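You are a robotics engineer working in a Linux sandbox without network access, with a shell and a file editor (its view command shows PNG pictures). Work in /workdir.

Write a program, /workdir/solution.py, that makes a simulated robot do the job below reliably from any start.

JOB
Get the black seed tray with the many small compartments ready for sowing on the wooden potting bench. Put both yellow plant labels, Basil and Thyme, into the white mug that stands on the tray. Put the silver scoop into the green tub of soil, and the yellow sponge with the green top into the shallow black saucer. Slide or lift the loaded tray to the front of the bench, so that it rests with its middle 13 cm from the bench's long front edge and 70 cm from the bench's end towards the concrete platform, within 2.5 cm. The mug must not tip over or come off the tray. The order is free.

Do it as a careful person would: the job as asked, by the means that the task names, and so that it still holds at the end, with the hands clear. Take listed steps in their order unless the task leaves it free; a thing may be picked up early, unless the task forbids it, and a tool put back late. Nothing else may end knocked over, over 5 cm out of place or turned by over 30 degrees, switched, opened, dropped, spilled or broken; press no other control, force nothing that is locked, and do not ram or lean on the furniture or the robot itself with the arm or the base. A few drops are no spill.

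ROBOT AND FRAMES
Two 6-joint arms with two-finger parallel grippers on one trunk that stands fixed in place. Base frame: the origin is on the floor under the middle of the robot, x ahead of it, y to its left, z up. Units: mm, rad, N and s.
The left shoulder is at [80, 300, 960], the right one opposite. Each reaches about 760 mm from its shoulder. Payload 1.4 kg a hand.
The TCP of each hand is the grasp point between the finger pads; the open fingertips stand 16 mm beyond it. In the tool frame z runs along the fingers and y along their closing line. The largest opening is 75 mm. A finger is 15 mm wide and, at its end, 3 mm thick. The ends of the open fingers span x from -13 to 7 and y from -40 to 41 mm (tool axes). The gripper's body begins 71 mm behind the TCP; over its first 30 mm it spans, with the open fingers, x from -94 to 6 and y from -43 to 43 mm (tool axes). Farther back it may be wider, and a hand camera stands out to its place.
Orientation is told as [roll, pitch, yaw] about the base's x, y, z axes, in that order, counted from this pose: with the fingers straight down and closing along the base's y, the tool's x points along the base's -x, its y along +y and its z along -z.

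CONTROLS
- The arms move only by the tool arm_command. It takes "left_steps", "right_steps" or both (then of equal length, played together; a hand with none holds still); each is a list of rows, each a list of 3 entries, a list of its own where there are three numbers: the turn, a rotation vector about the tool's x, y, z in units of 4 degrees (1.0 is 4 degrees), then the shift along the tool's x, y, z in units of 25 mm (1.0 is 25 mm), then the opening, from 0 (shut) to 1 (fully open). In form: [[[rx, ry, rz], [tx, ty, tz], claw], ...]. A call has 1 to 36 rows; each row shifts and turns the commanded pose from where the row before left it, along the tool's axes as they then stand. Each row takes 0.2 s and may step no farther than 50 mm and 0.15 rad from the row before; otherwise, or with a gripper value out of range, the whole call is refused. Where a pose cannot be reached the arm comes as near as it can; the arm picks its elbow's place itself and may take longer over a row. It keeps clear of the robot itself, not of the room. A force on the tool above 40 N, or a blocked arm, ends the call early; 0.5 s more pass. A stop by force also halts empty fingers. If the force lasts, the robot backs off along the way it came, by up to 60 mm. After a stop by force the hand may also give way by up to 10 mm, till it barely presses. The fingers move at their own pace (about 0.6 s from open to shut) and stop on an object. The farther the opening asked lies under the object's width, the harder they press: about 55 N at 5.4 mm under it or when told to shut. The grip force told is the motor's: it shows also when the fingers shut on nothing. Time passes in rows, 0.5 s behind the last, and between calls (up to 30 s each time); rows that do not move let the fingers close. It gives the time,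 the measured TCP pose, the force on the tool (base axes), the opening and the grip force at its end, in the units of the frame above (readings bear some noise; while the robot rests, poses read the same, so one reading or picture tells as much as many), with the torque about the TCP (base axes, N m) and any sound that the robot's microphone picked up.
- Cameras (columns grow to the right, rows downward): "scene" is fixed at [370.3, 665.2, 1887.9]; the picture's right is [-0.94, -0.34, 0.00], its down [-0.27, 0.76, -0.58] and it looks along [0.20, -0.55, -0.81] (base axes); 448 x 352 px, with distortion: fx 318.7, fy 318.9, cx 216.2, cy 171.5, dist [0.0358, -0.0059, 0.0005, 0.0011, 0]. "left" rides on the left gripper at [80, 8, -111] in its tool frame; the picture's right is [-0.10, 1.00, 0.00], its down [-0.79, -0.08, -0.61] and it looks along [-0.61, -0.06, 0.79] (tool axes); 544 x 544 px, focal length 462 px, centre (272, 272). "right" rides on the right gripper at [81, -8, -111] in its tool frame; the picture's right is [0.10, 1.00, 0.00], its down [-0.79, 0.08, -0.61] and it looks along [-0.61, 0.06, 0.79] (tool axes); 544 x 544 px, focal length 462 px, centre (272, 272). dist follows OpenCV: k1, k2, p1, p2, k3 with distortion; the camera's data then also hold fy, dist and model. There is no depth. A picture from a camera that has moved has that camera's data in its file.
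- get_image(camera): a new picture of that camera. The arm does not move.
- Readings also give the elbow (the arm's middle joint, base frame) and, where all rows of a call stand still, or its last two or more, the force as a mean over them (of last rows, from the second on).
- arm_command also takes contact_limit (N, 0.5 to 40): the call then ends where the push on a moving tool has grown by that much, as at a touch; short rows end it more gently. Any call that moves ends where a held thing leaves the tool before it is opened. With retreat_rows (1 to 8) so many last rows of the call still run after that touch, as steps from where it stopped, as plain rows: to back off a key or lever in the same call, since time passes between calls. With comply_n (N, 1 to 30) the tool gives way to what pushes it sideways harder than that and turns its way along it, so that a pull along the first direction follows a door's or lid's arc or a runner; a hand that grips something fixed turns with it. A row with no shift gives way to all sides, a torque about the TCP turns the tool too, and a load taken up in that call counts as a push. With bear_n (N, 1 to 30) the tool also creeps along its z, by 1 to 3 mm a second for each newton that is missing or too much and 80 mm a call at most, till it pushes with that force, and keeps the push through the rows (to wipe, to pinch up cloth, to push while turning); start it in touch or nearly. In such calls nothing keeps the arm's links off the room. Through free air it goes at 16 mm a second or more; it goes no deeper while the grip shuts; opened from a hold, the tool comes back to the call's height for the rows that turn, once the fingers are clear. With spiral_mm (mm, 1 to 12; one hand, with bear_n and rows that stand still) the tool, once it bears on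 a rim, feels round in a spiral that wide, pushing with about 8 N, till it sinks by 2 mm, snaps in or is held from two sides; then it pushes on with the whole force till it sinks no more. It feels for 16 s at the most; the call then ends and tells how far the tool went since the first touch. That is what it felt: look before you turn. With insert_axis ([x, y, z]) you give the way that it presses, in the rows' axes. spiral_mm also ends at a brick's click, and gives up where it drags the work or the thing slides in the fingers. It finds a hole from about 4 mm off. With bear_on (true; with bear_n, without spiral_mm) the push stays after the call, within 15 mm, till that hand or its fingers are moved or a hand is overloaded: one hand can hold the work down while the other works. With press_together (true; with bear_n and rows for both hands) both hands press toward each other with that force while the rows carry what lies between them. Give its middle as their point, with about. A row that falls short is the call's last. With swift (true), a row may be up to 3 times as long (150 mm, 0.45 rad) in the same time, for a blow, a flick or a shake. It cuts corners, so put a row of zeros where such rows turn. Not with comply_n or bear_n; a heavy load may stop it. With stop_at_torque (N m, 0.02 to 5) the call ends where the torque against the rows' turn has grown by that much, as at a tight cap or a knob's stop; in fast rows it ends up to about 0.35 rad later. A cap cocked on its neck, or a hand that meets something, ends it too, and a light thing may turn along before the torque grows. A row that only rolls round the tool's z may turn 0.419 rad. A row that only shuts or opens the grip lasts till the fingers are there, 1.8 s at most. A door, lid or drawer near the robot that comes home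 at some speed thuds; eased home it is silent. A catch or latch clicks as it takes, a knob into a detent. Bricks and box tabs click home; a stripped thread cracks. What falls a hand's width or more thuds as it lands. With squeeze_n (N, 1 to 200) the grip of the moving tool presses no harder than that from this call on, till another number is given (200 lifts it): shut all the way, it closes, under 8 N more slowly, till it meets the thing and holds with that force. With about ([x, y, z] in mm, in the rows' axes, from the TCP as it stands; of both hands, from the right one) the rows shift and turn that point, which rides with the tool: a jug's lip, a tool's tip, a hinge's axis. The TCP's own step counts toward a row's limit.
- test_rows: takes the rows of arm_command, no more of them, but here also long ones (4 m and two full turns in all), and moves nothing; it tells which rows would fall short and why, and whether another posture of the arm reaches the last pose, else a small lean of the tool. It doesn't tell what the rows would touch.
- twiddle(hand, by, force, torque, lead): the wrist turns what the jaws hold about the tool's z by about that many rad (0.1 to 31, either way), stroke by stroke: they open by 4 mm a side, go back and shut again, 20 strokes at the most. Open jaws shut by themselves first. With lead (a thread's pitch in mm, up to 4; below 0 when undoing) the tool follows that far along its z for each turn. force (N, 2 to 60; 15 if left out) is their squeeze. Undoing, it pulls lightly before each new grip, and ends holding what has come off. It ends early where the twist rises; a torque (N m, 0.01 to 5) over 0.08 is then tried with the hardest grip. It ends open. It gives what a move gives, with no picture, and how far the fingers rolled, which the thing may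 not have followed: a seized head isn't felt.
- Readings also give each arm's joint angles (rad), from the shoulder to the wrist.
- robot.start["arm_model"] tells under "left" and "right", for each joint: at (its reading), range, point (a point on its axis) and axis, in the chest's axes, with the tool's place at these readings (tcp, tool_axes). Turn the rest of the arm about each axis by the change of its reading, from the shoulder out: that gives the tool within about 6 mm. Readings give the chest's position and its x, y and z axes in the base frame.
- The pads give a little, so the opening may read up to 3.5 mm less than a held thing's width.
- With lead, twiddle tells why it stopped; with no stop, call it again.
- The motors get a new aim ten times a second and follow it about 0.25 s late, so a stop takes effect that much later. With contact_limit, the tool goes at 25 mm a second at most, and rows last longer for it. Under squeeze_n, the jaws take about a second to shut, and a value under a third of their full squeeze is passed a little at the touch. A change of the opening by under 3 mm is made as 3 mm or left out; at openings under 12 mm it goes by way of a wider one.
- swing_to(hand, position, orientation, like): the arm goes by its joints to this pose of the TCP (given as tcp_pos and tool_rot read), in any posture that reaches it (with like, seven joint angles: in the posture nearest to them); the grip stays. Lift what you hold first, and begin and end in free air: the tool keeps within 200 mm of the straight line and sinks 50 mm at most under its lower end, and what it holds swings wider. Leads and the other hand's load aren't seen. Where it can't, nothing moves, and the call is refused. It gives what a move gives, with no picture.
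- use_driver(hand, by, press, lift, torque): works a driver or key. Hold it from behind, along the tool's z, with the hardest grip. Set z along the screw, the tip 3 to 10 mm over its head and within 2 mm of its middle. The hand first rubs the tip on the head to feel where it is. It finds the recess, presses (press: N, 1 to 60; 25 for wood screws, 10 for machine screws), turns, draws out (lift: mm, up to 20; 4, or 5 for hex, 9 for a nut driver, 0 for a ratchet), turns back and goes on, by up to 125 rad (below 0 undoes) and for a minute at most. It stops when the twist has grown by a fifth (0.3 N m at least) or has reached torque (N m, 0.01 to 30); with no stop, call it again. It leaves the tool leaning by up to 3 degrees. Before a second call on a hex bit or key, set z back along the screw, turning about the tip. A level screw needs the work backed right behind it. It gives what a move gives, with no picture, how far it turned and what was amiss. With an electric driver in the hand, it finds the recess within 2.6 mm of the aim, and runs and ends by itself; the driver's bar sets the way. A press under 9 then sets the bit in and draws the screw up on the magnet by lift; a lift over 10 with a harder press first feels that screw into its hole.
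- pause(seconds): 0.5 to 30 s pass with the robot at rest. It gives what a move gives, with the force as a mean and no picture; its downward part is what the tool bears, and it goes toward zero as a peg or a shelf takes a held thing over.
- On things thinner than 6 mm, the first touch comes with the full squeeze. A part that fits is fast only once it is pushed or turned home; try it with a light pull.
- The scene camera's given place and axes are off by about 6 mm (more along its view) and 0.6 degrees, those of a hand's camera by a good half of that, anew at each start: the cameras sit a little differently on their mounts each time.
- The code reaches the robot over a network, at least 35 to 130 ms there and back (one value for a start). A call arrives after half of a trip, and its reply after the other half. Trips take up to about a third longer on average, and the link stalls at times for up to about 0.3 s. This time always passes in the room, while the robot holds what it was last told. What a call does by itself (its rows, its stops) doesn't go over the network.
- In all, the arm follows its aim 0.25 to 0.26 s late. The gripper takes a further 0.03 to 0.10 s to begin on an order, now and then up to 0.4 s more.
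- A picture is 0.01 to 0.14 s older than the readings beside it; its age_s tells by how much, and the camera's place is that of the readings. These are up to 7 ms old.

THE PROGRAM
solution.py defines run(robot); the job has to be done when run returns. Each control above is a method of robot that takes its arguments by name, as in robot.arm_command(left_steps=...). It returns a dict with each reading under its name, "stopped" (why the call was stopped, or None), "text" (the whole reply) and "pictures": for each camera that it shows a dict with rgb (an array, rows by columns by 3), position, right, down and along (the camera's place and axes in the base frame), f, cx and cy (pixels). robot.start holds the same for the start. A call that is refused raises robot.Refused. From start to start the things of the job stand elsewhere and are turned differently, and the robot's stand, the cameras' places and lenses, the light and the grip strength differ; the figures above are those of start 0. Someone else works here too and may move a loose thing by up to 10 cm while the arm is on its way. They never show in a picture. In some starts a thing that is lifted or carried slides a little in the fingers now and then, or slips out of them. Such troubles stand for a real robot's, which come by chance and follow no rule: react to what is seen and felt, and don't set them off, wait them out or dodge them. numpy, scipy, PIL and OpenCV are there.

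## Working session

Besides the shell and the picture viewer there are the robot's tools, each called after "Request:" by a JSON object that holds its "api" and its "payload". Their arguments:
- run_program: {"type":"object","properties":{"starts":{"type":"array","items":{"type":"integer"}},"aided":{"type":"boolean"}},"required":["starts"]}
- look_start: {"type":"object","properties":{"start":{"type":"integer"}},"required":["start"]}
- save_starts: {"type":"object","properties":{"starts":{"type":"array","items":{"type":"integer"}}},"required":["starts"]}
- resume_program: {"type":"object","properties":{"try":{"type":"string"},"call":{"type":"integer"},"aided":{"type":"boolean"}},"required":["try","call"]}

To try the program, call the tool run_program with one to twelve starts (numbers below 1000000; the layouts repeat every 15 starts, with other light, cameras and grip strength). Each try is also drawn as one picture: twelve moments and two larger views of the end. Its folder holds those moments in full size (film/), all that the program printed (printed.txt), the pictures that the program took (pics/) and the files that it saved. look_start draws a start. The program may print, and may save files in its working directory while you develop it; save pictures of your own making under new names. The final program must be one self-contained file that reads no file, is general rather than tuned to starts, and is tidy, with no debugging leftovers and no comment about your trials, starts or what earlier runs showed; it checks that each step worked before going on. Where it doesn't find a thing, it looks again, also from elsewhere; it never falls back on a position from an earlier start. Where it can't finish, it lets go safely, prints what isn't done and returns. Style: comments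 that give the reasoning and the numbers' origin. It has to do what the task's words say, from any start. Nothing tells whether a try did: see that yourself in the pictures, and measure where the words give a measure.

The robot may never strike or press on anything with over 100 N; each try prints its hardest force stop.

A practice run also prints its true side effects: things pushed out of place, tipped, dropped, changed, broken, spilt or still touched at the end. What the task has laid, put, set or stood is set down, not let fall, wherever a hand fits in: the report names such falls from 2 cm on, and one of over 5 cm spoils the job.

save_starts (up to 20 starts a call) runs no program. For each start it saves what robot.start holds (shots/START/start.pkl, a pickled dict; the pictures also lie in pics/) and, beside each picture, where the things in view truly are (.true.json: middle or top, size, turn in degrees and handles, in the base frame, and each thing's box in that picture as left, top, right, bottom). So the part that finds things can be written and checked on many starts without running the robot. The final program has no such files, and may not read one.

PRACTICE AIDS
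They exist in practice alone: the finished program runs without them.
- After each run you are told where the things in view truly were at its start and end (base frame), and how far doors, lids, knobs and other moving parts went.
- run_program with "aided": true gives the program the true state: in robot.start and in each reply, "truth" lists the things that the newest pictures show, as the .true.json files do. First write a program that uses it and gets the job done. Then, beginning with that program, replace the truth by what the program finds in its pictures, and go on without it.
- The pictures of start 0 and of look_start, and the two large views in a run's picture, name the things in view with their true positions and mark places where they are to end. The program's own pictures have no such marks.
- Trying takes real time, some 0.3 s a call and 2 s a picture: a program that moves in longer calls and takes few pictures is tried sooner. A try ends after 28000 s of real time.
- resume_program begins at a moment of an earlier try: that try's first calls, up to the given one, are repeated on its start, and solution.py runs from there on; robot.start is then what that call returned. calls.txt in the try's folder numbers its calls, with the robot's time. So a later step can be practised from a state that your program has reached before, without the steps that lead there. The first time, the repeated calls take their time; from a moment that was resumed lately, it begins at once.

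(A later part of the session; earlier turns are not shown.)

```bash
cd /workdir/dev; cat src/a_geometry.py src/b_survey.py
```

```text
"""Get the seed tray ready for sowing.

The arms' readings are off by degrees, so the hand cameras are located on the bench's wood grain
instead (Survey), and everything is found and handled in that frame. Lengths are in mm.
"""
import itertools
from typing import NamedTuple

import cv2
import numpy as np
from scipy.spatial.distance import cdist
from scipy.spatial.transform import Rotation

BENCH_Z, BOARD = 880.0, 48.0         # height and thickness of the bench top, as measured
UP = np.array([0.0, 0.0, 1.0])


class Failed(Exception):
    """A step could not be done."""


# ---------------------------------------------------------------- rotations and kinematics

FINGERS_DOWN = np.diag([-1.0, 1.0, -1.0])


def rot(vector):
    return Rotation.from_rotvec(vector).as_matrix()


def rot_vector(matrix):
    return Rotation.from_matrix(matrix).as_rotvec()


def turn(axis, angle):
    """Rotation by an angle (rad) about axis 0, 1 or 2."""
    i, j = (axis + 1) % 3, (axis + 2) % 3
    matrix = np.eye(3)
    matrix[i, i] = matrix[j, j] = np.cos(angle)
    matrix[j, i] = np.sin(angle)
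    matrix[i, j] = -matrix[j, i]
    return matrix


def skew(v):
    """Cross-product matrix of a vector, or of each of several."""
    return np.cross(np.eye(3), np.asarray(v)[..., None, :])


def attitude(yaw, tilt, spin=0.0):
    """Tool axes (degrees): fingers swung by tilt from straight down towards the heading yaw,
    then spun about themselves. Without spin they close level, and the camera trails behind."""
    yaw, tilt, spin = np.radians([yaw, tilt, spin])
    return turn(2, yaw) @ turn(1, -tilt) @ FINGERS_DOWN @ turn(2, spin)


def heading(yaw):
    return np.array([np.cos(np.radians(yaw)), np.sin(np.radians(yaw)), 0.0])


def bearing(vector):
    return float(np.degrees(np.arctan2(vector[1], vector[0])))


def wrap(degrees, period=360.0):
    return (degrees + period / 2) % period - period / 2


def at(xy, z):
    return np.array([xy[0], xy[1], z], float)


# Link lengths and joint ranges, from robot.start["arm_model"]. The joints are: swivel, shoulder,
# elbow, wrist pitch, wrist yaw, roll; the elbow is straight at a reading of ELBOW_BEND.
SWIVEL = {"left": np.array([60.0, 300.0, 960.0]), "right": np.array([60.0, -300.0, 960.0])}
SHOULDER_AHEAD, UPPER_ARM, FOREARM, WRIST_LINK, ELBOW_BEND = 20.0, 264.0, 252.2, 73.8, 0.2403
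WRIST = np.array([-44.1, 0.0, -166.7])       # where the yaw and roll axes meet, tool axes
JOINT_LOW = np.array([-2.5, -1.536, 0.24, -1.536, -1.536, -2.059])
JOINT_HIGH = np.array([2.5, 2.059, 3.054, 1.536, 1.536, 2.059])


def skeleton(side, q):
    """A point on each joint's axis, the axes, and the tool's pose."""
    plane = turn(2, q[0])
    upper, fore, link = q[1], q[1] + q[2] - ELBOW_BEND, q[1] + q[2] + q[3]
    points = [SWIVEL[side]]
    for length, angle in ((SHOULDER_AHEAD, np.pi / 2), (UPPER_ARM, upper), (FOREARM, fore),
                          (WRIST_LINK, link), (0.0, 0.0)):
        points.append(points[-1] + length * plane @ [np.sin(angle), 0.0, np.cos(angle)])
    pitched = plane @ turn(1, link)
    R = pitched @ turn(0, q[4]) @ turn(2, q[5])
    axes = [UP, plane[:, 1], plane[:, 1], plane[:, 1], pitched[:, 0], R[:, 2]]
    return np.array(points), np.array(axes), (points[-1] - R @ WRIST, R)


def joints(side, p, R):
    """Joint angles for a tool pose, and how far (rad) they stay inside their ranges.
    That slack is negative for a pose out of reach."""
    w = p + R @ WRIST - SWIVEL[side]
    swivel = np.arctan2(w[1], w[0])
    M = turn(2, -swivel) @ R
    link = np.arctan2(M[0, 2], M[2, 2]) % (2 * np.pi)
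    ahead = np.hypot(w[0], w[1]) - SHOULDER_AHEAD - WRIST_LINK * np.sin(link)
    above = w[2] - WRIST_LINK * np.cos(link)
    cosine = (ahead ** 2 + above ** 2 - UPPER_ARM ** 2 - FOREARM ** 2) / (2 * UPPER_ARM * FOREARM)
    bend = np.arccos(np.clip(cosine, -1, 0.985))
    upper = np.arctan2(ahead, above) - np.arctan2(FOREARM * np.sin(bend),
                                                  UPPER_ARM + FOREARM * np.cos(bend))
    q = np.array([swivel, upper, bend + ELBOW_BEND, link - upper - bend - ELBOW_BEND,
                  np.arcsin(np.clip(-M[1, 2], -1, 1)), np.arctan2(M[1, 0], M[1, 1])])
    slack = np.minimum(q - JOINT_LOW, JOINT_HIGH - q)
    slack[2] = min(JOINT_HIGH[2] - q[2], 1.5 * (1 - cosine))    # 0.1 is 9 mm short of a straight elbow
    return q, float(slack.min())


def within_reach(side, pose):
    """The pose itself, or the nearest one that the arm can take."""
    q = joints(side, *pose)[0]
    return skeleton(side, np.clip(q, JOINT_LOW + 0.01, JOINT_HIGH - 0.01))[2]


# ---------------------------------------------------------------- pictures

def blur(image, sigma):
    return cv2.GaussianBlur(np.asarray(image, np.float32), (0, 0), sigma)


def ramp(value, low, high):
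    """0 at low, 1 at high, straight between them."""
    return np.clip((value - low) / (high - low), 0, 1).astype(np.float32)


def disc(radius):
    return cv2.getStructuringElement(cv2.MORPH_ELLIPSE, (2 * radius + 1, 2 * radius + 1))


class Grid:
    """A level raster: columns run along x, rows along y."""

    def __init__(self, centre, half, step):
        half = np.broadcast_to(half, 2)
        self.origin, self.step = np.asarray(centre, float)[:2] - half, step
        self.size = tuple(int(n) for n in np.ceil(2 * half / step))

    def points(self, z):
        column, row = np.meshgrid(np.arange(self.size[0]), np.arange(self.size[1]))
        xy = self.to_world(np.stack([column, row], -1))
        return np.dstack([xy, np.full(column.shape, float(z))])

    def to_world(self, cell):
        return self.origin + np.asarray(cell) * self.step

    def to_cell(self, xy):
        return (np.asarray(xy)[..., :2] - self.origin) / self.step


class Camera:
    """A pinhole at c, with axes R (columns: right, down, along)."""

    def __init__(self, c, R, f, centre):
        self.c, self.R, self.f, self.centre = c, R, f, centre

    def project(self, points):
        """Pixels of points; those beside or behind the camera land far outside the picture."""
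        local = (np.asarray(points, float) - self.c) @ self.R
        depth = np.maximum(local[..., 2:], np.abs(local[..., :2]).max(-1, keepdims=True) / 4 + 1e-3)
        return local[..., :2] / depth * self.f + self.centre

    def rays(self, pixels):
        """Directions in the camera's axes."""
        xy = (np.asarray(pixels, float) - self.centre) / self.f
        return np.concatenate([xy, np.ones_like(xy[..., :1])], -1)

    def on_level(self, pixels, z):
        d = self.rays(pixels) @ self.R.T
        return self.c + d * ((z - self.c[2]) / np.minimum(d[..., 2:], -1e-3))

    def sample(self, image, points):
        """An image of this view, read at an array (rows x columns) of points; 0 outside."""
        pixels = self.project(points).astype(np.float32)
        return cv2.remap(image, pixels[..., 0], pixels[..., 1], cv2.INTER_LINEAR)


# ---------------------------------------------------------------- locating the hands on the wood grain

# The hand cameras' axes in the tool frame and the pixels near which the open fingertips show,
# from the robot's description. TIP is the point of a finger that stands highest in the picture.
MOUNT_AXES = {side: Rotation.from_matrix([[0.098 * s, -0.787, -0.610], [0.995, 0.077 * s, 0.060 * s],
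                                          [0.0, -0.612, 0.790]]).as_matrix()
              for side, s in (("left", -1), ("right", 1))}
MOUNT_PLACE = {"left": np.array([80.3, 7.8, -111.1]), "right": np.array([80.3, -7.8, -111.1])}
TIP = np.array([7.0, 38.75, 12.0])
# Outline of what an open gripper hides, as seen by the right camera; the left one's is its mirror.
GRIPPER_OUTLINE = np.array([(0, 320), (95, 250), (132, 178), (166, 178), (168, 270), (150, 412),
                            (280, 420), (282, 475), (372, 482), (370, 250), (384, 198), (418, 198),
                            (460, 268), (544, 335), (544, 544), (0, 544)])


class View(Camera):
    """A hand camera's picture, with the arm's reading and the grain's features."""

    def __init__(self, picture, side, reading, opening):
        axes = np.array([picture["right"], picture["down"], picture["along"]], float).T
        super().__init__(np.array(picture["position"], float), axes, picture["f"],
                         np.array([picture["cx"], picture["cy"]]) - 0.5)      # pixel centres are whole
        self.rgb = np.asarray(picture["rgb"])
        self.side, self.reading, self.opening = side, reading, opening
        self.located = False
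        hidden = np.zeros(self.rgb.shape[:2], np.uint8)
        for closed in (0.0, 0.5, 1.0):       # the fingers move inward by 1.65 px for each mm shut
            outline = GRIPPER_OUTLINE.astype(float)
            inward = np.where(outline[:, 0] < 290, 1, -1) * (outline[:, 0] % 544 > 0)
            outline[:, 0] += inward * closed * (75 - opening) * 1.65
            cv2.fillPoly(hidden, [outline.astype(np.int32)], 1)
        self.free = 1 - (hidden if side == "right" else hidden[:, ::-1])

    def hide(self, balls):
        """Leaves out the pixels behind balls (x, y, z, radius), such as those round the other arm."""
        self.free = self.free.copy()
        depths = (balls[:, :3] - self.c) @ self.R[:, 2]
        for pixel, depth, radius in zip(self.project(balls[:, :3]), depths, balls[:, 3]):
            if depth > radius:
                cv2.circle(self.free, tuple(int(n) for n in pixel), int(self.f * radius / depth), 0, -1)

    def sort_colours(self):
        """How much each pixel (0 to 255) is of each colour. Exposure and tint vary even within
        a picture, so most colours are judged against the wood round about."""
        r, g, b = blur(self.rgb, 0.8).transpose(2, 0, 1)
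        pixels = np.dstack(np.meshgrid(np.arange(544), np.arange(544)))
        seed = (self.free > 0) & (self.on_level(pixels, BENCH_Z)[..., 0] > 430)
        seed &= (r > g - 3) & (g < b + 62) & (r > 0.55 * np.percentile(r, 97))

        def round_about(value, where, usual):
            small = cv2.resize(np.dstack([value * where, where]).astype(np.float32), (68, 68),
                               interpolation=cv2.INTER_AREA)
            usual = small.sum((0, 1)) + np.float32([usual, 1])
            field = cv2.resize(blur(small, 5) + 0.02 * usual / usual[1], (544, 544))
            return field[..., 0] / field[..., 1]

        tinted = seed & (r > b + 18)
        washed_out = seed & (g > 248)        # in the lamp's glare the wood is all but white
        light, chroma = r / round_about(r, tinted, 200), (r - b) / round_about(r - b, tinted, 65)
        green = ramp((g - np.maximum(r, b)) / (g + 15), 0.04, 0.11)
        blue = ramp((b - np.maximum(r, g)) / (b + 15), 0.08, 0.18)
        yellow = ramp(g - b - round_about(g - b, tinted | washed_out, 35), 13, 31) * (1 - green)
        plain = (1 - green) * (1 - blue) * (1 - yellow)
        black = plain * ramp(light, 0.85, 0.65) * ramp(chroma, 0.45, 0.28)
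        silver = plain * ramp(light, 0.45, 0.6) * ramp(chroma / np.minimum(light, 1), 0.75, 0.5)
        wood = plain * ramp(light, 0.4, 0.5) * ramp(chroma, 0.25, 0.42)
        # The mug's rim is a thin dark line that is bluer than what lies on either side.
        ridge = cv2.morphologyEx(np.log((b + 12) / (np.maximum(r, g) + 12)), cv2.MORPH_TOPHAT, disc(7))
        rim = ramp(ridge, 0.05, 0.3) * ramp(g / (cv2.dilate(g, disc(5)) + 1), 0.95, 0.8)
        # The tray's ribs are lighter than the cells between them.
        ribs = ramp(cv2.morphologyEx(np.log(g + 12), cv2.MORPH_TOPHAT, disc(12)), 0.05, 0.4)
        shares = dict(green=green, blue=blue, yellow=yellow, black=black, silver=silver, wood=wood,
                      sponge=green + yellow, rim=rim, ribs=ribs * ramp(light, 1.0, 0.8))
        self.likeness = {name: (255 * share * self.free).astype(np.uint8) for name, share in shares.items()}

    def find_grain(self, front):
        """SIFT features of the wood, taken from above so that they match across viewpoints.
        Wood that shows before x = front may be the bench's apron or shelf, and is left out."""
        self.pixels, self.descriptors = np.zeros((0, 2)), None
        wood = (self.likeness["wood"] > 127).astype(np.float32)
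        wood = cv2.erode(cv2.morphologyEx(wood, cv2.MORPH_CLOSE, disc(3)) * self.free, disc(4))
        row, column = np.nonzero(wood[::8, ::8])
        ground = self.on_level(np.c_[column, row] * 8, BENCH_Z)
        ground = ground[self.resolves(ground) & (ground[:, 0] > front)]
        if len(ground) < 60:
            return
        low, high = ground.min(0)[:2] - 10, ground.max(0)[:2] + 10
        grid = Grid((low + high) / 2, (high - low) / 2, 0.7)
        points = grid.points(BENCH_Z)
        mask = (self.sample(wood, points) > 0.99) & self.resolves(points) & (points[..., 0] > front)
        mask = mask.astype(np.float32)
        grey = self.sample(np.log(self.rgb[..., 1:].mean(2, dtype=np.float32) + 10), points)

        def smooth(image, sigma):
            return blur(image * mask, sigma) / (blur(mask, sigma) + 1e-6)

        detail = (smooth(grey, 1) - smooth(grey, 8)) * mask
        detail /= np.sqrt(smooth(detail ** 2, 16) + 1e-5)
        image = np.clip(128 + 40 * detail, 0, 255).astype(np.uint8)
        sift = cv2.SIFT_create(3000, contrastThreshold=0.02)
        found = sift.detect(image, cv2.erode(mask, disc(3)).astype(np.uint8))
        keys = list({key.pt: key for key in found}.values())
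        for key in keys:
            key.angle = 0.0          # all pictures are turned alike, so the features need not be
        if keys:
            keys, self.descriptors = sift.compute(image, keys)
            xy = grid.to_world([key.pt for key in keys])
            self.pixels = self.project(np.c_[xy, np.full(len(xy), BENCH_Z)])

    def resolves(self, points):
        """Whether the grain shows there: a pixel is at most 2.2 mm long on the bench."""
        squared = ((points - self.c) ** 2).sum(-1)
        return squared < 2.2 * self.f * max(self.c[2] - BENCH_Z, 1)


class Survey:
    """Finds the true poses of all hand pictures together, and with them each arm's errors.

    Two pictures of the same grain must agree on the bench's plane, and each pose must agree with
    its reading plus a smooth error, which is linear in the terms of error_terms()."""

    # Expected sizes: joint offsets, turns of the hand alone (rad), shifts (mm), sag with reach.
    TERM_SIZE = np.r_[[0.012] * 6, [0.02, 0.06, 0.06, 0.06], [0.01] * 3, [5.0] * 9, [0.01] * 3]
    POSE_NOISE = np.r_[[1.2] * 3, [0.004] * 3]       # play in the joints, mm and rad
    PIXEL_NOISE = 1.0

    def __init__(self):
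        self.views, self.pairs = [], []
        self.mount = dict(MOUNT_PLACE)
        self.front = 500.0               # till the bench's front edge is known
        self.anchors = []
        self.error = {side: np.zeros(len(self.TERM_SIZE)) for side in SWIVEL}

    @staticmethod
    def error_terms(side, p, R):
        """Columns: shift and turn of the tool for a unit of each source of error."""
        points, axes, _ = skeleton(side, joints(side, p, R)[0])
        twist = np.hstack([np.cross(axes, p - points), axes]).T
        link = np.array([axes[4], axes[3], np.cross(axes[4], axes[3])]).T
        turns = np.hstack([axes[[0, 3, 4, 5]].T, R])
        shifts = np.hstack([np.eye(3), link, R])
        load = np.linalg.norm((points[-1] + p)[:2] / 2 - points[1:4, :2], axis=1) / 400
        return np.hstack([twist, np.vstack([0 * turns, turns]), np.vstack([shifts, 0 * shifts]),
                          twist[:, 1:4] * load])

    def to_true(self, side, p, R):
        e = self.error_terms(side, p, R) @ self.error[side]
        return p + e[:3], rot(e[3:]) @ R

    def to_reading(self, side, p, R):
        guess = p, R
        for _ in range(3):
            e = self.error_terms(side, *guess) @ self.error[side]
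            guess = p - e[:3], rot(-e[3:]) @ R
        return guess

    def tool_of(self, view):
        R = view.R @ MOUNT_AXES[view.side].T
        return view.c - R @ self.mount[view.side], R

    def add(self, view, hidden):
        p, R = self.to_true(view.side, *view.reading)
        view.c, view.R = p + R @ self.mount[view.side], R @ MOUNT_AXES[view.side]
        view.hide(hidden)
        view.terms = self.error_terms(view.side, *view.reading)
        view.sort_colours()
        view.find_grain(self.front)
        if len(view.pixels) >= 30:
            ground = view.on_level(view.pixels, BENCH_Z)
            shared = [(other.sample(other.free, ground[None])[0] * other.resolves(ground)).sum()
                      if len(other.pixels) >= 30 else 0 for other in self.views]
            for index in np.argsort(shared)[::-1][:5]:
                if shared[index] > 30:
                    self.match(view, ground, index)
        self.views.append(view)
        self.solve()
        while self.pairs:            # a pair that no poses can reconcile was matched wrongly
            misfit = [np.median(np.abs(self.transfer(self.views[i], self.views[j], *points)[1]))
                      for i, j, *points in self.pairs]
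            if max(misfit) < 0.55:
                break
            del self.pairs[int(np.argmax(misfit))]
            self.solve()

    def match(self, view, ground, index):
        other = self.views[index]
        theirs = other.on_level(other.pixels, BENCH_Z)
        near = cdist(ground, theirs) < 70                       # 6 degrees twice over, at 300 mm
        found = cv2.BFMatcher().knnMatch(view.descriptors, other.descriptors, 2, near.astype(np.uint8))
        pairs = np.array([(best[0].queryIdx, best[0].trainIdx) for best in found
                          if len(best) == 2 and best[0].distance < 0.8 * best[1].distance], int)
        if len(pairs) < 18:
            return
        inliers = cv2.findHomography(ground[pairs[:, 0], :2], theirs[pairs[:, 1], :2], cv2.RANSAC, 1.2)[1]
        pairs = pairs[inliers[:, 0] > 0]
        if len(pairs) >= 18:
            pairs = pairs[np.linspace(0, len(pairs) - 1, min(len(pairs), 80)).astype(int)]
            self.pairs.append((len(self.views), index, view.rays(view.pixels[pairs[:, 0]]),
                               other.pixels[pairs[:, 1]]))
            view.located = other.located = True

    def solve(self):
        """Gauss-Newton over six numbers for each picture and the errors of both arms."""
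        count, terms = 6 * len(self.views), len(self.TERM_SIZE)
        slots = {side: count + terms * k + np.arange(terms) for k, side in enumerate(SWIVEL)}
        for _ in range(12):
            H, g = np.zeros((count + 2 * terms,) * 2), np.zeros(count + 2 * terms)

            def fold_in(columns, J, residual):
                H[np.ix_(columns, columns)] += J.T @ J
                g[columns] += J.T @ residual

            for side in SWIVEL:
                fold_in(slots[side], np.diag(1 / self.TERM_SIZE), self.error[side] / self.TERM_SIZE)
            for k, view in enumerate(self.views):
                p, R = self.tool_of(view)
                residual = np.r_[p - view.reading[0], rot_vector(R @ view.reading[1].T)]
                residual = (residual - view.terms @ self.error[view.side]) / self.POSE_NOISE
                J = np.hstack([np.eye(6), -view.terms])
                J[:3, 3:6] = -skew(p - view.c)
                trust = (1 + (residual ** 2).mean() / 4) ** -0.5
                fold_in(np.r_[6 * k:6 * k + 6, slots[view.side]],
                        trust * J / self.POSE_NOISE[:, None], trust * residual)
            for k, place in enumerate(self.anchors):
                fold_in(np.r_[6 * k:6 * k + 2], np.eye(2), self.views[k].c[:2] - place)
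            for i, j, rays, pixels in self.pairs:
                fold_in(np.r_[6 * i:6 * i + 6, 6 * j:6 * j + 6],
                        *self.transfer(self.views[i], self.views[j], rays, pixels))
            step = -np.linalg.solve(H, g)
            for view, change in zip(self.views, step[:count].reshape(-1, 6)):
                view.c, view.R = view.c + change[:3], rot(change[3:]) @ view.R
            for side in SWIVEL:
                self.error[side] = self.error[side] + step[slots[side]]
            if np.abs(step[:count]).max() < 0.05:
                break

    def transfer(self, a, b, rays, pixels):
        """Jacobian and residual of grain points carried from picture a over the bench into b."""
        d = rays @ a.R.T
        lever = d * ((BENCH_Z - a.c[2]) / d[:, 2:])
        seen = a.c + lever - b.c
        local = seen @ b.R
        xy = local[:, :2] / local[:, 2:]
        residual = xy * b.f + b.centre - pixels
        to_pixel = np.concatenate([np.broadcast_to(np.eye(2), (len(d), 2, 2)), -xy[:, :, None]], 2)
        to_pixel = to_pixel @ b.R.T * (b.f / local[:, 2])[:, None, None]
        on_plane = to_pixel @ (np.eye(3) - (d / d[:, 2:])[:, :, None] * UP)
        J = np.concatenate([on_plane, -on_plane @ skew(lever), -to_pixel, to_pixel @ skew(seen)], 2)
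        # A far pixel of a spreads over several near ones of b; stray matches are weighed down.
        noise = self.PIXEL_NOISE * np.maximum(1, np.linalg.norm(lever, axis=1) / local[:, 2])
        weight = 1 / np.sqrt(noise ** 2 + (residual ** 2).sum(1))
        return (J * weight[:, None, None]).reshape(-1, 12), (residual * weight[:, None]).ravel()

    def anchor(self):
        """Keeps the frame from drifting along the bench as more pictures come in."""
        self.anchors = [view.c[:2].copy() for view in self.views]

    def calibrate_mount(self, side):
        """The camera sits some mm off its given place; the open fingertips show by how much."""
        views = [view for view in self.views if view.side == side and view.opening > 74]
        brightest = np.max([view.rgb[..., 0] for view in views], 0).astype(np.float32)
        rays = []
        for sign in (-1, 1):
            local = (TIP * [1, sign, 1] - MOUNT_PLACE[side]) @ MOUNT_AXES[side]
            u, v = (local[:2] / local[2] * views[0].f + views[0].centre).astype(int)
            window = brightest[v - 35:v + 45, u - 35:u + 35]
            finger = window < (np.median(window[:10]) + np.percentile(window[-15:], 15)) / 2
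            _, labels, stats, _ = cv2.connectedComponentsWithStats(finger.astype(np.uint8))
            row, column = np.nonzero(labels == 1 + np.argmax(stats[1:, cv2.CC_STAT_AREA]))
            pixel = [u - 35 + column[row < row.min() + 6].mean(), v - 35 + row.min()]
            rays.append(MOUNT_AXES[side] @ views[0].rays(pixel))
        depths = np.linalg.lstsq(np.c_[-rays[0], rays[1]], [0, 2 * TIP[1], 0], rcond=None)[0]
        place = TIP * [1, 0, 1] - (depths[0] * rays[0] + depths[1] * rays[1]) / 2
        if np.linalg.norm(place - MOUNT_PLACE[side]) < 14:      # four times the usual error
            self.mount[side] = place
            self.solve()
```

```bash
cd /workdir/dev; cat src/c_things.py
```

```text
# ---------------------------------------------------------------- the things and their shapes

def outline(half_u, half_v, corner, z, middle=0.0):
    """Points round a level rounded rectangle."""
    angle = np.radians(np.add.outer([0, 90, 180, 270], np.linspace(0, 90, 7)).ravel())
    u = middle + np.repeat([1, -1, -1, 1], 7) * (half_u - corner) + corner * np.cos(angle)
    v = np.repeat([1, 1, -1, -1], 7) * (half_v - corner) + corner * np.sin(angle)
    return np.c_[u, v, np.full(len(u), float(z))]


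def slab(half_u, half_v, corner, low, high, middle=0.0, taper=0.0):
    foot = outline(half_u - taper, half_v - taper, max(corner - taper, 1), low, middle)
    return np.vstack([foot, outline(half_u, half_v, corner, high, middle)])


def sections(*rows):
    """A body given by half-round or round cross-sections: place along it, radius, axis height, top."""
    angle = np.radians(np.arange(0, 360, 22.5))
    return np.vstack([np.c_[np.full(len(angle), u), radius * np.cos(angle),
                            np.minimum(axis + radius * np.sin(angle), top)]
                      for u, radius, axis, top in rows])


def outside_box(u, v, half_u, half_v, corner):
    """Signed distance from a rounded rectangle."""
    a, b = np.abs(u) - half_u + corner, np.abs(v) - half_v + corner
    return np.hypot(np.maximum(a, 0), np.maximum(b, 0)) + np.minimum(np.maximum(a, b), 0) - corner


class Thing:
    """Something that stands at a flat pose (x, y, yaw in degrees) on the level z.

    colour: what it shows as; parts: the convex bodies of that colour, in its own axes u, v, up;
    blocks: the room it takes, as (middle along u, half u, half v, corner radius, height);
    lines: a kind of line on it, and points along such lines, where these place it more finely;
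    enough: the agreement() with the pictures from which it counts as seen;
    balls: (u, v, up, radius) round it, for when it is carried;
    period: the turn after which it looks the same (0 if it is round). Sizes are as measured."""
    period, level, lines = 360, BENCH_Z, None

    def __init__(self, pose, z=None, axes=None):
        self.pose = np.array(pose, float)
        self.z = self.level if z is None else z
        self.axes = turn(2, np.radians(self.yaw)) if axes is None else axes

    @classmethod
    def in_space(cls, frame):
        """One that need not stand level."""
        return cls(at(frame[0], bearing(frame[1][:, 0])), frame[0][2], frame[1])

    @property
    def xy(self):
        return self.pose[:2]

    @property
    def yaw(self):
        return self.pose[2]

    def frame(self):
        return at(self.xy, self.z), self.axes

    def to_world(self, points):
        p, R = self.frame()
        return p + np.asarray(points, float) @ R.T

    def bodies(self):
        return [self.to_world(part) for part in self.parts]

    def outside(self, points, flat=False):
        """Distance of points from the thing (flat: from its ground plan); negative within."""
        p, R = self.frame()
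        u, v, height = np.moveaxis((points - p) @ R, -1, 0)
        gaps = []
        for middle, half_u, half_v, corner, top in self.blocks:
            side, above = outside_box(u - middle, v, half_u, half_v, corner), height - top
            gaps.append(side if flat else np.where((side > 0) & (above > 0), np.hypot(side, above),
                                                   np.maximum(side, above)))
        return np.min(gaps, 0)


class Vessel(Thing):
    """Round and open at the top. hollow: the wall's radius at its floor and at its rim, and the
    heights of both."""
    period = 0

    def outside(self, points, flat=False):
        if flat:
            return super().outside(points, flat)
        foot, mouth, floor, rim = self.hollow
        radius, height = np.linalg.norm(points[..., :2] - self.xy, axis=-1), points[..., 2] - self.z
        wall = np.array([mouth - foot, rim - floor])
        share = np.clip(((radius - foot) * wall[0] + (height - floor) * wall[1]) / (wall @ wall), 0, 1)
        from_wall = np.hypot(radius - foot - share * wall[0], height - floor - share * wall[1]) - 2
        return np.where(radius < foot, np.minimum(from_wall, height - floor), from_wall)


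class Label(Thing):
    """It points from the stem's tip to the head."""
    name, colour, enough = "label", "yellow", 0.55
    clear, press, squeeze, give, seat, top = 12, 10, 15, 4, 0, (28, 0, 2)
    blocks = [(34.75, 17.75, 31, 5, 2), (-12.5, 40, 5.5, 4, 2)]
    parts = [slab(half_u, half_v, corner, 0, top, middle) for middle, half_u, half_v, corner, top in blocks]
    balls = np.array([(u, v, 1, 2) for u in (19, 35, 51) for v in (-29, 0, 29)]
                     + [(u, 0, 1, 2) for u in (-51, -30, -5)])


class Sponge(Thing):
    name, colour, enough, period = "sponge", "sponge", 0.65, 180
    clear, press, squeeze, give, seat, top = 35, 0, 8, 35, 5, (0, 0, 32)
    blocks = [(0, 45, 30, 3, 32)]
    parts = [slab(45, 30, 3, 0, 32)]
    balls = np.array([(u, v, z, 8) for u in (-39, -13, 13, 39) for v in (-24, -12, 0, 12, 24) for z in (8, 16, 25)])


class Saucer(Vessel):
    name, colour, enough, hollow = "saucer", "black", 0.5, (64, 75, 4, 23)
    blocks = [(0, 78, 78, 78, 25)]
    parts = [slab(77, 77, 77, 0, 25, taper=13)]


class Tub(Vessel):
    name, colour, enough, hollow = "tub", "green", 0.4, (75, 94, 14, 90)
    blocks = [(0, 98, 98, 98, 92)]
    parts = [slab(97, 97, 97, 0, 91, taper=25)]


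SCOOP_RISE = 0.147       # slope of the scoop's handle when it lies on the bench


class Scoop(Thing):
    """It points from the blade's tip to the handle."""
    name, colour, enough = "scoop", "silver", 0.3
    clear, press, squeeze, give, seat = 32, 0, 55, 8, 5
    blocks = [(-46, 63, 37, 15, 41), (60, 50, 14, 10, 39)]
    parts = [sections((-109, 10, 10, 6), (-95, 26, 26, 16), (-65, 35, 35, 32), (17, 37, 37, 41)),
             sections((17, 7, 19, 99), (85, 11, 28, 99), (103, 9, 30, 99), (109, 4, 30, 99))]
    balls = np.array([(-105, 0, 5, 5), (-92, 22, 13, 5), (-92, -22, 13, 5), (-60, 0, 20, 20), (0, 0, 20, 20)]
                     + [(u, v, 32, 8) for u in (-60, 10) for v in (-30, 30)]
                     + [(u, 0, 15.5 + SCOOP_RISE * u, 10) for u in range(30, 106, 10)])


class Tray(Thing):
    name, colour, enough, period = "tray", "black", 0.35, 180
    clear, press, squeeze, give = 24, 0, 12, 9
    blocks = [(0, 165, 110, 4, 50)]
    parts = [slab(164, 109, 4, 0, 49, taper=18)]
    ribs_u, ribs_v = np.arange(-3, 4) * 53.2, np.arange(-2, 3) * 52.5
    lines = "ribs", np.array([(u, v, 49.5) for u in ribs_u[1:-1] for v in np.arange(-105, 106, 3)]
                             + [(u, v, 49.5) for v in ribs_v[1:-1] for u in np.arange(-160, 161, 3)])


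class Mug(Vessel):
    """It is found by its blue rim."""
    name, colour, enough, hollow, level = "mug", "rim", 0.15, (41, 42, 3, 78), BENCH_Z + 50
    blocks = [(0, 45, 45, 45, 80)]
    parts = [np.array([at(43.2 * heading(angle), 78.5) for angle in range(0, 360, 4)])]
    lines = "rim", parts[0]


class Brush(Thing):
    """Not part of the job, but tall, and it lies next to the saucer."""
    name, colour, enough, period = "brush", "blue", 0.4, 180
    blocks = [(0, 145, 22, 10, 78)]
    parts = [slab(142, 11, 10, 50, 76)]


class FullMug(Thing):
    """The room to leave round the mug for its handle and the labels in it."""
    level = Mug.level
    blocks = [(0, 60, 60, 60, 112), (0, 76, 76, 76, 75)]


class Backdrop(Thing):
    """The pots, bottle, jug and fan along the back of the bench, seen from the bench's corner."""
    blocks = [(480, 150, 1500, 1, 300)]


class Unseen(Thing):
    """Before anything has been found: all of the bench, up to the top of labels in the mug."""
    blocks = [(400, 400, 1500, 1, 155)]
```

```bash
cd /workdir/dev; cat src/d_hand.py src/e_find.py
```

```text
# ---------------------------------------------------------------- moving an arm
# A pose is a pair (place, axes).

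def compose(a, b):
    return a[0] + a[1] @ b[0], a[1] @ b[1]


def inverse(a):
    return -a[1].T @ a[0], a[1].T


def shifted(pose, shift):
    return pose[0] + shift, pose[1]


def backed_off(pose, length):
    return shifted(pose, -length * pose[1][:, 2])


def between(a, b, share):
    return a[0] + (b[0] - a[0]) * share, a[1] @ rot(rot_vector(a[1].T @ b[1]) * share)


def distance(a, b):
    """Shift (mm) and turn (rad) between two poses."""
    return np.linalg.norm(a[0] - b[0]), np.linalg.norm(rot_vector(a[1].T @ b[1]))


def straight(a, b, step):
    shift, angle = distance(a, b)
    count = int(max(1, np.ceil(shift / step), np.ceil(angle * 280 / step)))
    return [between(a, b, k / count) for k in range(1, count + 1)]


# Balls (x, y, z, radius; tool axes) that enclose the hand, measured from pictures of it.
# A finger's y counts from its pad.
FINGERTIP = np.array([(-6, 2, 13, 2.5), (4, 2, 13, 2.5)])
FINGER = np.array([(2, 4, -5, 5), (0, 8, -25, 7), (-3, 16, -50, 10), (-21, 4, -3, 4), (-37, 5, -20, 5),
                   (-52, 6, -37, 6), (-15, 14, -22, 6), (-25, 28, -50, 8)])
BODY = np.array([(x, y, -70, 17) for x in (-86, -48, -8) for y in (-35, 0, 35)]
                + [(-42, 0, z, 32) for z in (-110, -140, -170)] + [(-112, 0, -170, 42)]
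                + [(85, 0, -117, 17), (50, 0, -120, 12), (15, 0, -120, 12)])


def hand_balls(opening, tips=True):
    finger = (np.vstack([FINGER, FINGERTIP]) if tips else FINGER) + [0, opening / 2, 0, 0]
    return np.vstack([BODY, finger, finger * [1, -1, 1, 1]])


def placed(balls, pose):
    return np.c_[pose[0] + balls[:, :3] @ pose[1].T, balls[:, 3]]


def room(pose, balls, obstacles, bench=True):
    """The narrowest gap between balls that ride on a pose and the bench or the obstacles."""
    points = placed(balls, pose)[:, :3]
    gaps = [thing.outside(points) for thing in obstacles] + [points[:, 2] - BENCH_Z] * bench
    return float((np.array(gaps) - balls[:, 3]).min()) if gaps else np.inf


def tight(margin, least, ample):
    """A surcharge of up to 20 on a plan whose margin is not ample; infinite under the least."""
    return np.inf if margin < least else 20 * max(0.0, (ample - margin) / (ample - least))


def cheapest(options, *surcharges):
    """Of (cost, option) pairs, the lowest cost with surcharges, and its option (None if there is none)."""
    best = np.inf, None
    for cost, option in sorted(options, key=lambda item: item[0]):
        for surcharge in surcharges:
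            if cost < best[0]:
                cost += surcharge(option)
        if cost < best[0]:
            best = cost, option
    return best


class Arm:
    """The balls round an arm and what it holds, with the tool at a pose."""

    def __init__(self, hand, pose):
        points = skeleton(hand.side, joints(hand.side, *pose)[0])[0]
        links = np.vstack([np.linspace(a, b, 7) for a, b in zip(points[1:4], points[2:5])])
        self.balls = np.vstack([np.c_[links, np.full(len(links), 42)], placed(hand.balls(), pose)])

    def outside(self, points):
        return (cdist(points, self.balls[:, :3]) - self.balls[:, 3]).min(1)

    def gap(self, other):
        return (self.outside(other.balls[:, :3]) - other.balls[:, 3]).min()


class Grip(NamedTuple):
    """A way to hold a kind of thing."""
    kind: type
    pose: tuple          # of the tool, in the thing's axes
    opening: float       # to come with
    width: float         # that the fingers should then find

    def tool(self, frame):
        return compose(frame, self.pose)

    def frame(self, tool):
        return compose(tool, inverse(self.pose))

    def load(self):
        """The thing's balls in the tool's axes."""
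        return placed(self.kind.balls, inverse(self.pose))


class Hand:
    """One arm. It takes true poses; aim is the pose commanded, in the terms of the arm's readings."""

    def __init__(self, robot, side):
        self.robot, self.side, self.survey = robot, side, Survey()
        self.reply = robot.start
        self.aim = self.reading()
        self.claw = 1.0
        self.bias = np.zeros(3)          # what the last picture showed beyond the survey's model
        self.held = None                 # the Grip on what it holds
        self.taken_at = None             # its pose when it took that

    def reading(self):
        R = Rotation.from_euler("xyz", self.reply[f"{self.side}_tool_rot"]).as_matrix()
        return np.array(self.reply[f"{self.side}_tcp_pos"], float), R @ FINGERS_DOWN

    def to_true(self, pose):
        return shifted(self.survey.to_true(self.side, *pose), self.bias)

    def to_reading(self, pose):
        return self.survey.to_reading(self.side, *shifted(pose, -self.bias))

    def pose(self):
        return self.to_true(self.reading())

    @property
    def opening(self):
        return self.reply[f"{self.side}_opening"]

    def balls(self):
        own = hand_balls(self.opening)
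        return own if self.held is None else np.vstack([own, self.held.load()])

    def strain(self, *poses):
        """The surcharge for poses that leave the joints little play for corrections."""
        if any(joints(self.side, *pose)[1] < -0.2 for pose in poses):     # a quick test for most
            return np.inf
        return tight(min(joints(self.side, *self.to_reading(pose))[1] for pose in poses), 0.05, 0.18)

    def follow(self, path, rest=0, **options):
        """Runs through poses as the arm reads them."""
        rows, (p, R) = [], self.aim
        for pose in path:
            next_p, next_R = within_reach(self.side, pose)
            rows.append([(np.degrees(rot_vector(R.T @ next_R)) / 4).tolist(),
                         (R.T @ (next_p - p) / 25).tolist(), self.claw])
            p, R = next_p, next_R
        rows += [[[0, 0, 0], [0, 0, 0], self.claw]] * rest
        for first in range(0, len(rows), 36):
            self.reply = self.robot.arm_command(**{f"{self.side}_steps": rows[first:first + 36]},
                                                **options)
            if self.reply["stopped"] or any("out of reach" in key for key in self.reply):
                self.aim = self.reading()
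                raise Failed(f"the {self.side} arm was stopped: {self.reply['stopped'] or 'out of reach'}")
        self.aim = p, R

    def move(self, pose, step=15, rest=1, **options):
        self.follow(straight(self.aim, self.to_reading(pose), step), rest, **options)

    def advance(self, pose, step=6, **options):
        """Moves on from where the tool is, keeping the lead that its aim has over it."""
        want, have = self.to_reading(pose), self.reading()
        aim = self.aim[0] + want[0] - have[0], want[1] @ have[1].T @ self.aim[1]
        self.follow(straight(self.aim, aim, step), rest=2, **options)

    def settle(self, pose, within=2.0, tries=3):
        """Friction leaves the tool some mm off its aim: aim past the target by what is missing."""
        for _ in range(tries):
            shift, angle = distance(pose, self.pose())
            if shift < within and angle < within / 100:
                break
            self.advance(between(self.pose(), pose, 0.85))

    def level(self):
        """Pressing on the bench tips the wrist; this brings both fingertips back to one height."""
        for _ in range(3):
            p, R = self.pose()
            if abs(R[2, 1]) < 0.005:
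                break
            axis = np.cross(UP, R[:, 1])
            self.advance((p, rot(R[2, 1] * axis) @ R))

    def joint_path(self, stations, step):
        path, last = [], self.aim
        for a, b in zip(stations, stations[1:]):
            count = int(np.abs((b - a) * [1, 1, 1, 0.7, 0.7, 0.6]).max() * 600 / step) + 1
            for k in range(1, count + 1):
                pose = skeleton(self.side, a + (b - a) * k / count)[2]
                path += straight(last, pose, step)
                last = pose
        return path

    def travel(self, goal, obstacles, step=32):
        """Goes by the joints, over a high pose if the direct way comes too close to something."""
        start, (end, slack) = joints(self.side, *self.aim)[0], joints(self.side, *self.to_reading(goal))
        if slack < 0:
            raise Failed("a pose is out of reach")
        start = np.clip(start, JOINT_LOW + 0.01, JOINT_HIGH - 0.01)
        balls = self.balls()
        enough = min(20, room(self.to_true(self.aim), balls, obstacles) - 3, room(goal, balls, obstacles) - 3)

        def raised(q, pitch):    # the shoulder drawn back lifts the hand and brings it nearer
            return np.clip(q + [0, -pitch, 0, 0.4 * pitch, 0, 0], JOINT_LOW + 0.1, JOINT_HIGH - 0.1)

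        routes = [[]]
        for pitch in (0.1, 0.2, 0.35, 0.5):
            routes += [[raised((start + end) / 2, pitch)], [raised(start, pitch), raised(end, pitch)]]
        for route in routes:
            path = self.joint_path([start, *route, end], step)
            if all(room(self.to_true(pose), balls, obstacles) >= enough for pose in path):
                self.follow(path, rest=2)
                return
        raise Failed(f"the {self.side} arm has no free way")

    def grip(self, opening, rest=5, **options):
        self.claw = float(np.clip(opening / 75, 0, 1))
        self.follow([], rest, **options)

    def look(self, hidden=np.zeros((0, 4))):
        picture = self.robot.get_image(camera=self.side)["pictures"][self.side]
        view = View(picture, self.side, self.reading(), self.opening)
        self.survey.add(view, hidden)
        self.bias = self.survey.tool_of(view)[0] - self.survey.to_true(self.side, *view.reading)[0]
        return view


# ---------------------------------------------------------------- finding things

def silhouette(view, things):
    mask = np.zeros(view.free.shape, np.uint8)
    for thing in things:
        for body in thing.bodies():
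            hull = cv2.convexHull(np.round(view.project(body) * 16).astype(np.int32))
            if thing.colour == "rim":
                cv2.polylines(mask, [hull], True, 1, 3, shift=4)
            else:
                cv2.fillConvexPoly(mask, hull, 1, shift=4)
    return mask


def evidence(view, kind):
    """For each pixel, 1 if it speaks for this kind of thing, down to -1 if against it."""
    like = {name: share.astype(np.float32) / 255 for name, share in view.likeness.items()}
    if kind is Mug:
        return like["rim"]
    if kind is Label:                # close over the lettering
        return 2 * cv2.morphologyEx(like["yellow"], cv2.MORPH_CLOSE, disc(2)) - view.free
    if kind in (Tray, Saucer):       # their glints, and what is in or over them, say little
        return like["black"] - like["wood"] - 0.2 * (like["silver"] + like["green"] + like["yellow"])
    if kind is Tub:
        return like["green"] - like["wood"] - 0.2 * (like["silver"] + like["black"])
    return 2 * like[kind.colour] - view.free


def seen_share(view, thing):
    """How much of a thing's outline lies in the free part of a picture."""
    return float(view.sample(view.free, np.vstack(thing.bodies())[None]).mean())


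def best_views(views, thing, count=5):
    def worth(view):
        return seen_share(view, thing) / np.linalg.norm(view.c - at(thing.xy, thing.z)) * (0.2 + view.located)
    return [view for view in sorted(views, key=worth, reverse=True)[:count] if seen_share(view, thing) > 0.15]


def climb(score, start, steps, finest):
    """Maximises a score by steps along each coordinate, halving them down to a share finest."""
    best, value, scale = np.array(start, float), score(np.array(start, float)), 1.0
    while scale >= finest:
        before = value
        for k in np.nonzero(steps)[0]:
            for sign in (1, -1):
                trial = best.copy()
                trial[k] += sign * scale * steps[k]
                if (result := score(trial)) > value:
                    best, value = trial, result
                    break
        if value == before:
            scale /= 2
    return best, value


def fit(things, views, step=4.0):
    """Shifts and turns things of one kind till they cover the most evidence; gives that too."""
    kind, z = type(things[0]), things[0].z
    poses, value = np.ravel([thing.pose for thing in things]), 0.0
    steps = np.tile([step, step, step if kind.period else 0], len(things))

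    def posed(poses):
        return [kind(pose, z) for pose in poses.reshape(-1, 3)]

    def covered(poses):
        return sum(cv2.sumElems(cv2.copyTo(image, silhouette(view, posed(poses))))[0]
                   for view, image in zip(views, images))

    def on_lines(poses):
        points = kind(poses, z).to_world(kind.lines[1])[None]
        return sum(view.sample(image, points).sum() for view, image in zip(views, images))

    if kind is not Mug:
        images = [evidence(view, kind) for view in views]
        poses, value = climb(covered, poses, steps, 0.06)
    for sigma in (8, 4, 2) if kind.lines else ():
        images = [blur(view.likeness[kind.lines[0]], sigma) for view in views]
        poses, value = climb(on_lines, poses, steps * sigma / 8, 0.1)
    return posed(poses), value


def agreement(things, views):
    """1 if the things' colour fills their silhouettes and ends there, about 0 for a chance place."""
    inner, outer = [], []
    for view in views:
        image, mask = evidence(view, type(things[0])), silhouette(view, things)
        inner.append(image[(mask & view.free) > 0])
        outer.append(image[(cv2.dilate(mask, disc(12)) - cv2.dilate(mask, disc(3))) & view.free > 0])
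    inner, outer = np.concatenate(inner + [[]]), np.concatenate(outer + [[]])
    if min(len(inner), len(outer)) < 150:
        return 0.0
    return float(inner.mean() - outer.mean()) / (1 if isinstance(things[0], Mug) else 2)


def candidates(kind, views, centre, half, z=None, count=4):
    """The places where a kind's ground plan best matches all pictures laid over each other."""
    sample = kind((0, 0, 0), z)
    points = np.vstack(sample.bodies())
    reach = np.linalg.norm(points[:, :2], axis=1).max() + 15
    step = 2.0 if kind in (Label, Mug) else 4.0
    grid = Grid(centre, np.add(half, reach), step)
    level = grid.points(points[:, 2].mean())
    total, weight = np.zeros(level.shape[:2], np.float32), np.full(level.shape[:2], 1e-3, np.float32)
    for view in views:
        sharp = np.minimum(1e3 * (view.c[2] - BENCH_Z) / np.linalg.norm(level - view.c, axis=2) ** 2, 4) ** 2
        total += view.sample(blur(evidence(view, kind), 1.5), level) * sharp
        weight += view.sample(view.free.astype(np.float32), level) * sharp
    fused = total / (weight + 0.3)
    patch = Grid((0, 0), step * (int(reach / step) + 0.5), step).points(sample.z) + [step / 2, step / 2, 0]
    found = []
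    for yaw in np.arange(0, kind.period or 1, 8):
        gap = kind((0, 0, yaw), z).outside(patch, flat=True)
        if kind is Mug:
            gap = np.abs(np.linalg.norm(patch[..., :2], axis=2) - 43) - 3
        inside, ring = gap < 0, (gap > 2) & (gap < 14)
        match = cv2.filter2D(fused, -1, inside / inside.sum() - 0.5 * ring / ring.sum(),
                             borderType=cv2.BORDER_CONSTANT)
        for row, column in np.argwhere((match == cv2.dilate(match, disc(4))) & (match > 0.6 * match.max())):
            found.append((match[row, column], kind((*grid.to_world((column, row)), yaw), z)))
    chosen = []
    for _, thing in sorted(found, key=lambda item: -item[0]):
        if all(np.linalg.norm(thing.xy - other.xy) > 12
               or abs(wrap(thing.yaw - other.yaw, kind.period or 1)) > 20 for other in chosen):
            chosen.append(thing)
        if len(chosen) == count:
            break
    return chosen


def find(kind, views, centre, half, z=None):
    """The best match of a kind within half of centre, and its agreement."""
    best = None, 0.0
    for guess in candidates(kind, views, centre, half, z, 3):
        some = best_views(views, guess)
        things = fit([guess], some)[0]
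        if (quality := agreement(things, some)) > best[1]:
            best = things[0], quality
    return best


def find_labels(views, centre, half, count):
    """One label, or two that may lie across each other, and their agreement."""
    guesses = candidates(Label, views, centre, half, count=3 if count == 1 else 30)
    if not guesses:
        return [], 0.0
    groups = []
    for first in guesses[:4]:
        some = best_views(views, first, 4)
        images = [evidence(view, Label) for view in some]
        masks = {id(guess): [silhouette(view, [guess]) for view in some] for guess in guesses}

        def added(other):
            return sum(image[theirs > mine].sum() for image, theirs, mine
                       in zip(images, masks[id(other)], masks[id(first)]))

        partners = sorted((other for other in guesses if other is not first), key=added, reverse=True)
        groups += [[first]] if count == 1 else [[first, other] for other in partners[:2]]
    some = list({id(view): view for group in groups[:1] for label in group
                 for view in best_views(views, label, 3)}.values())
    labels = max((fit(group, some, 2.0) for group in groups), key=lambda result: result[1], default=[[]])[0]
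    return labels, min((agreement(labels, best_views(views, label, 3)) for label in labels), default=0.0)


def find_corner(views):
    """The bench's front corner at the robot's left, as a flat pose whose yaw points to the back.

    Along an edge the light board meets the dark below it: at the board's top, or, where a camera
    looks at that side of it, at its underside."""
    grid = Grid((600, 100), (250, 750), 2.0)
    points, steps = grid.points(BENCH_Z), []
    for axis, inward in ((0, 1), (1, -1)):
        total, seen = 0, 1.0
        for view in views:
            level = points - BOARD * UP * (inward * (points[..., axis:axis + 1] - view.c[axis]) > 0)
            free = cv2.erode(view.sample(view.free, level) * view.resolves(level), disc(3))
            light = blur(np.log(view.sample(blur(view.rgb[..., 0], 0.8), level) + 12), 1)
            total = total + np.clip(inward * np.gradient(light, axis=1 - axis), -0.08, 0.08) * free
            seen = seen + free
        steps.append((total / seen).astype(np.float32))

    def line_scores(image, points):
        cells = grid.to_cell(points).astype(np.float32)
        return cv2.remap(image, cells[..., 0], cells[..., 1], cv2.INTER_LINEAR).sum(1)

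    best = -np.inf, None
    depths, widths = np.arange(370.0, 600), np.arange(430.0, 820)
    for yaw in np.arange(-12, 12.1, 0.25):
        back, left = heading(yaw), heading(yaw + 90)
        front = line_scores(steps[0], depths[:, None, None] * back + np.arange(-600, 600, 4)[:, None] * left)
        along = depths[front.argmax()] + np.arange(0, 300, 4)
        end = line_scores(steps[1], widths[:, None, None] * left + along[:, None] * back)
        if front.max() + end.max() > best[0]:
            corner = depths[front.argmax()] * back + widths[end.argmax()] * left
            best = front.max() + end.max(), at(corner, yaw), min(front.max() / 300, end.max() / 75)
    return best[1:]


def edge_shown(label, other, views):
    """How plainly a label's edge shows where it crosses the other: only the upper one's does."""
    points = Grid(label.xy, 60, 0.5).points(label.z + 3)
    gap = label.outside(points, flat=True)
    edge = points[(np.abs(gap) < 0.25) & (other.outside(points, flat=True) < -2)]
    if len(edge) < 10:
        return 0.0
    normal = np.stack([label.outside(edge + step, flat=True) - label.outside(edge - step, flat=True)
                       for step in np.eye(3) / 2], -1)
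    across = edge[:, None] + normal[:, None] * np.arange(-2.5, 2.6, 0.5)[:, None]
    contrasts = []
    for view in views:
        seen = view.sample(view.free, across).min(1) > 0
        if seen.mean() > 0.5:
            profile = view.sample(blur(view.rgb, 0.5).sum(2), across[seen])
            profile = cv2.blur(profile, (1, 7))
            contrasts.append(np.percentile(profile[:, :5].max(1) - profile[:, 3:].min(1), 35))
    return float(np.mean(contrasts)) if contrasts else 0.0


def fit_held(grip, view, tool):
    """The grip as a picture of the hand shows it. Between flat fingers a thing can only slide along
    them and turn about their closing line; a slide is believed if it explains the picture far better."""
    image = evidence(view, grip.kind)

    def slid(by):
        return grip._replace(pose=compose(grip.pose, (np.array([by[0], 0, by[1]]), turn(1, np.radians(by[2])))))

    def shown(by):
        return [grip.kind.in_space(slid(by).frame(tool))]

    def score(by):       # where the picture leaves a slide open, it is taken to be small
        return cv2.sumElems(cv2.copyTo(image, silhouette(view, shown(by))))[0] - 40 * np.abs(by).sum()

    by = max((climb(score, (0, 0, angle), np.full(3, 4.0), 0.1) for angle in (0, -20, 20)),
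             key=lambda result: result[1])[0]
    before, after = (agreement(shown(each), [view]) for each in (np.zeros(3), by))
    note("hold", view.opening, by, before, after)
    return slid(by) if after > max(grip.kind.enough, before + 0.12) else grip
```

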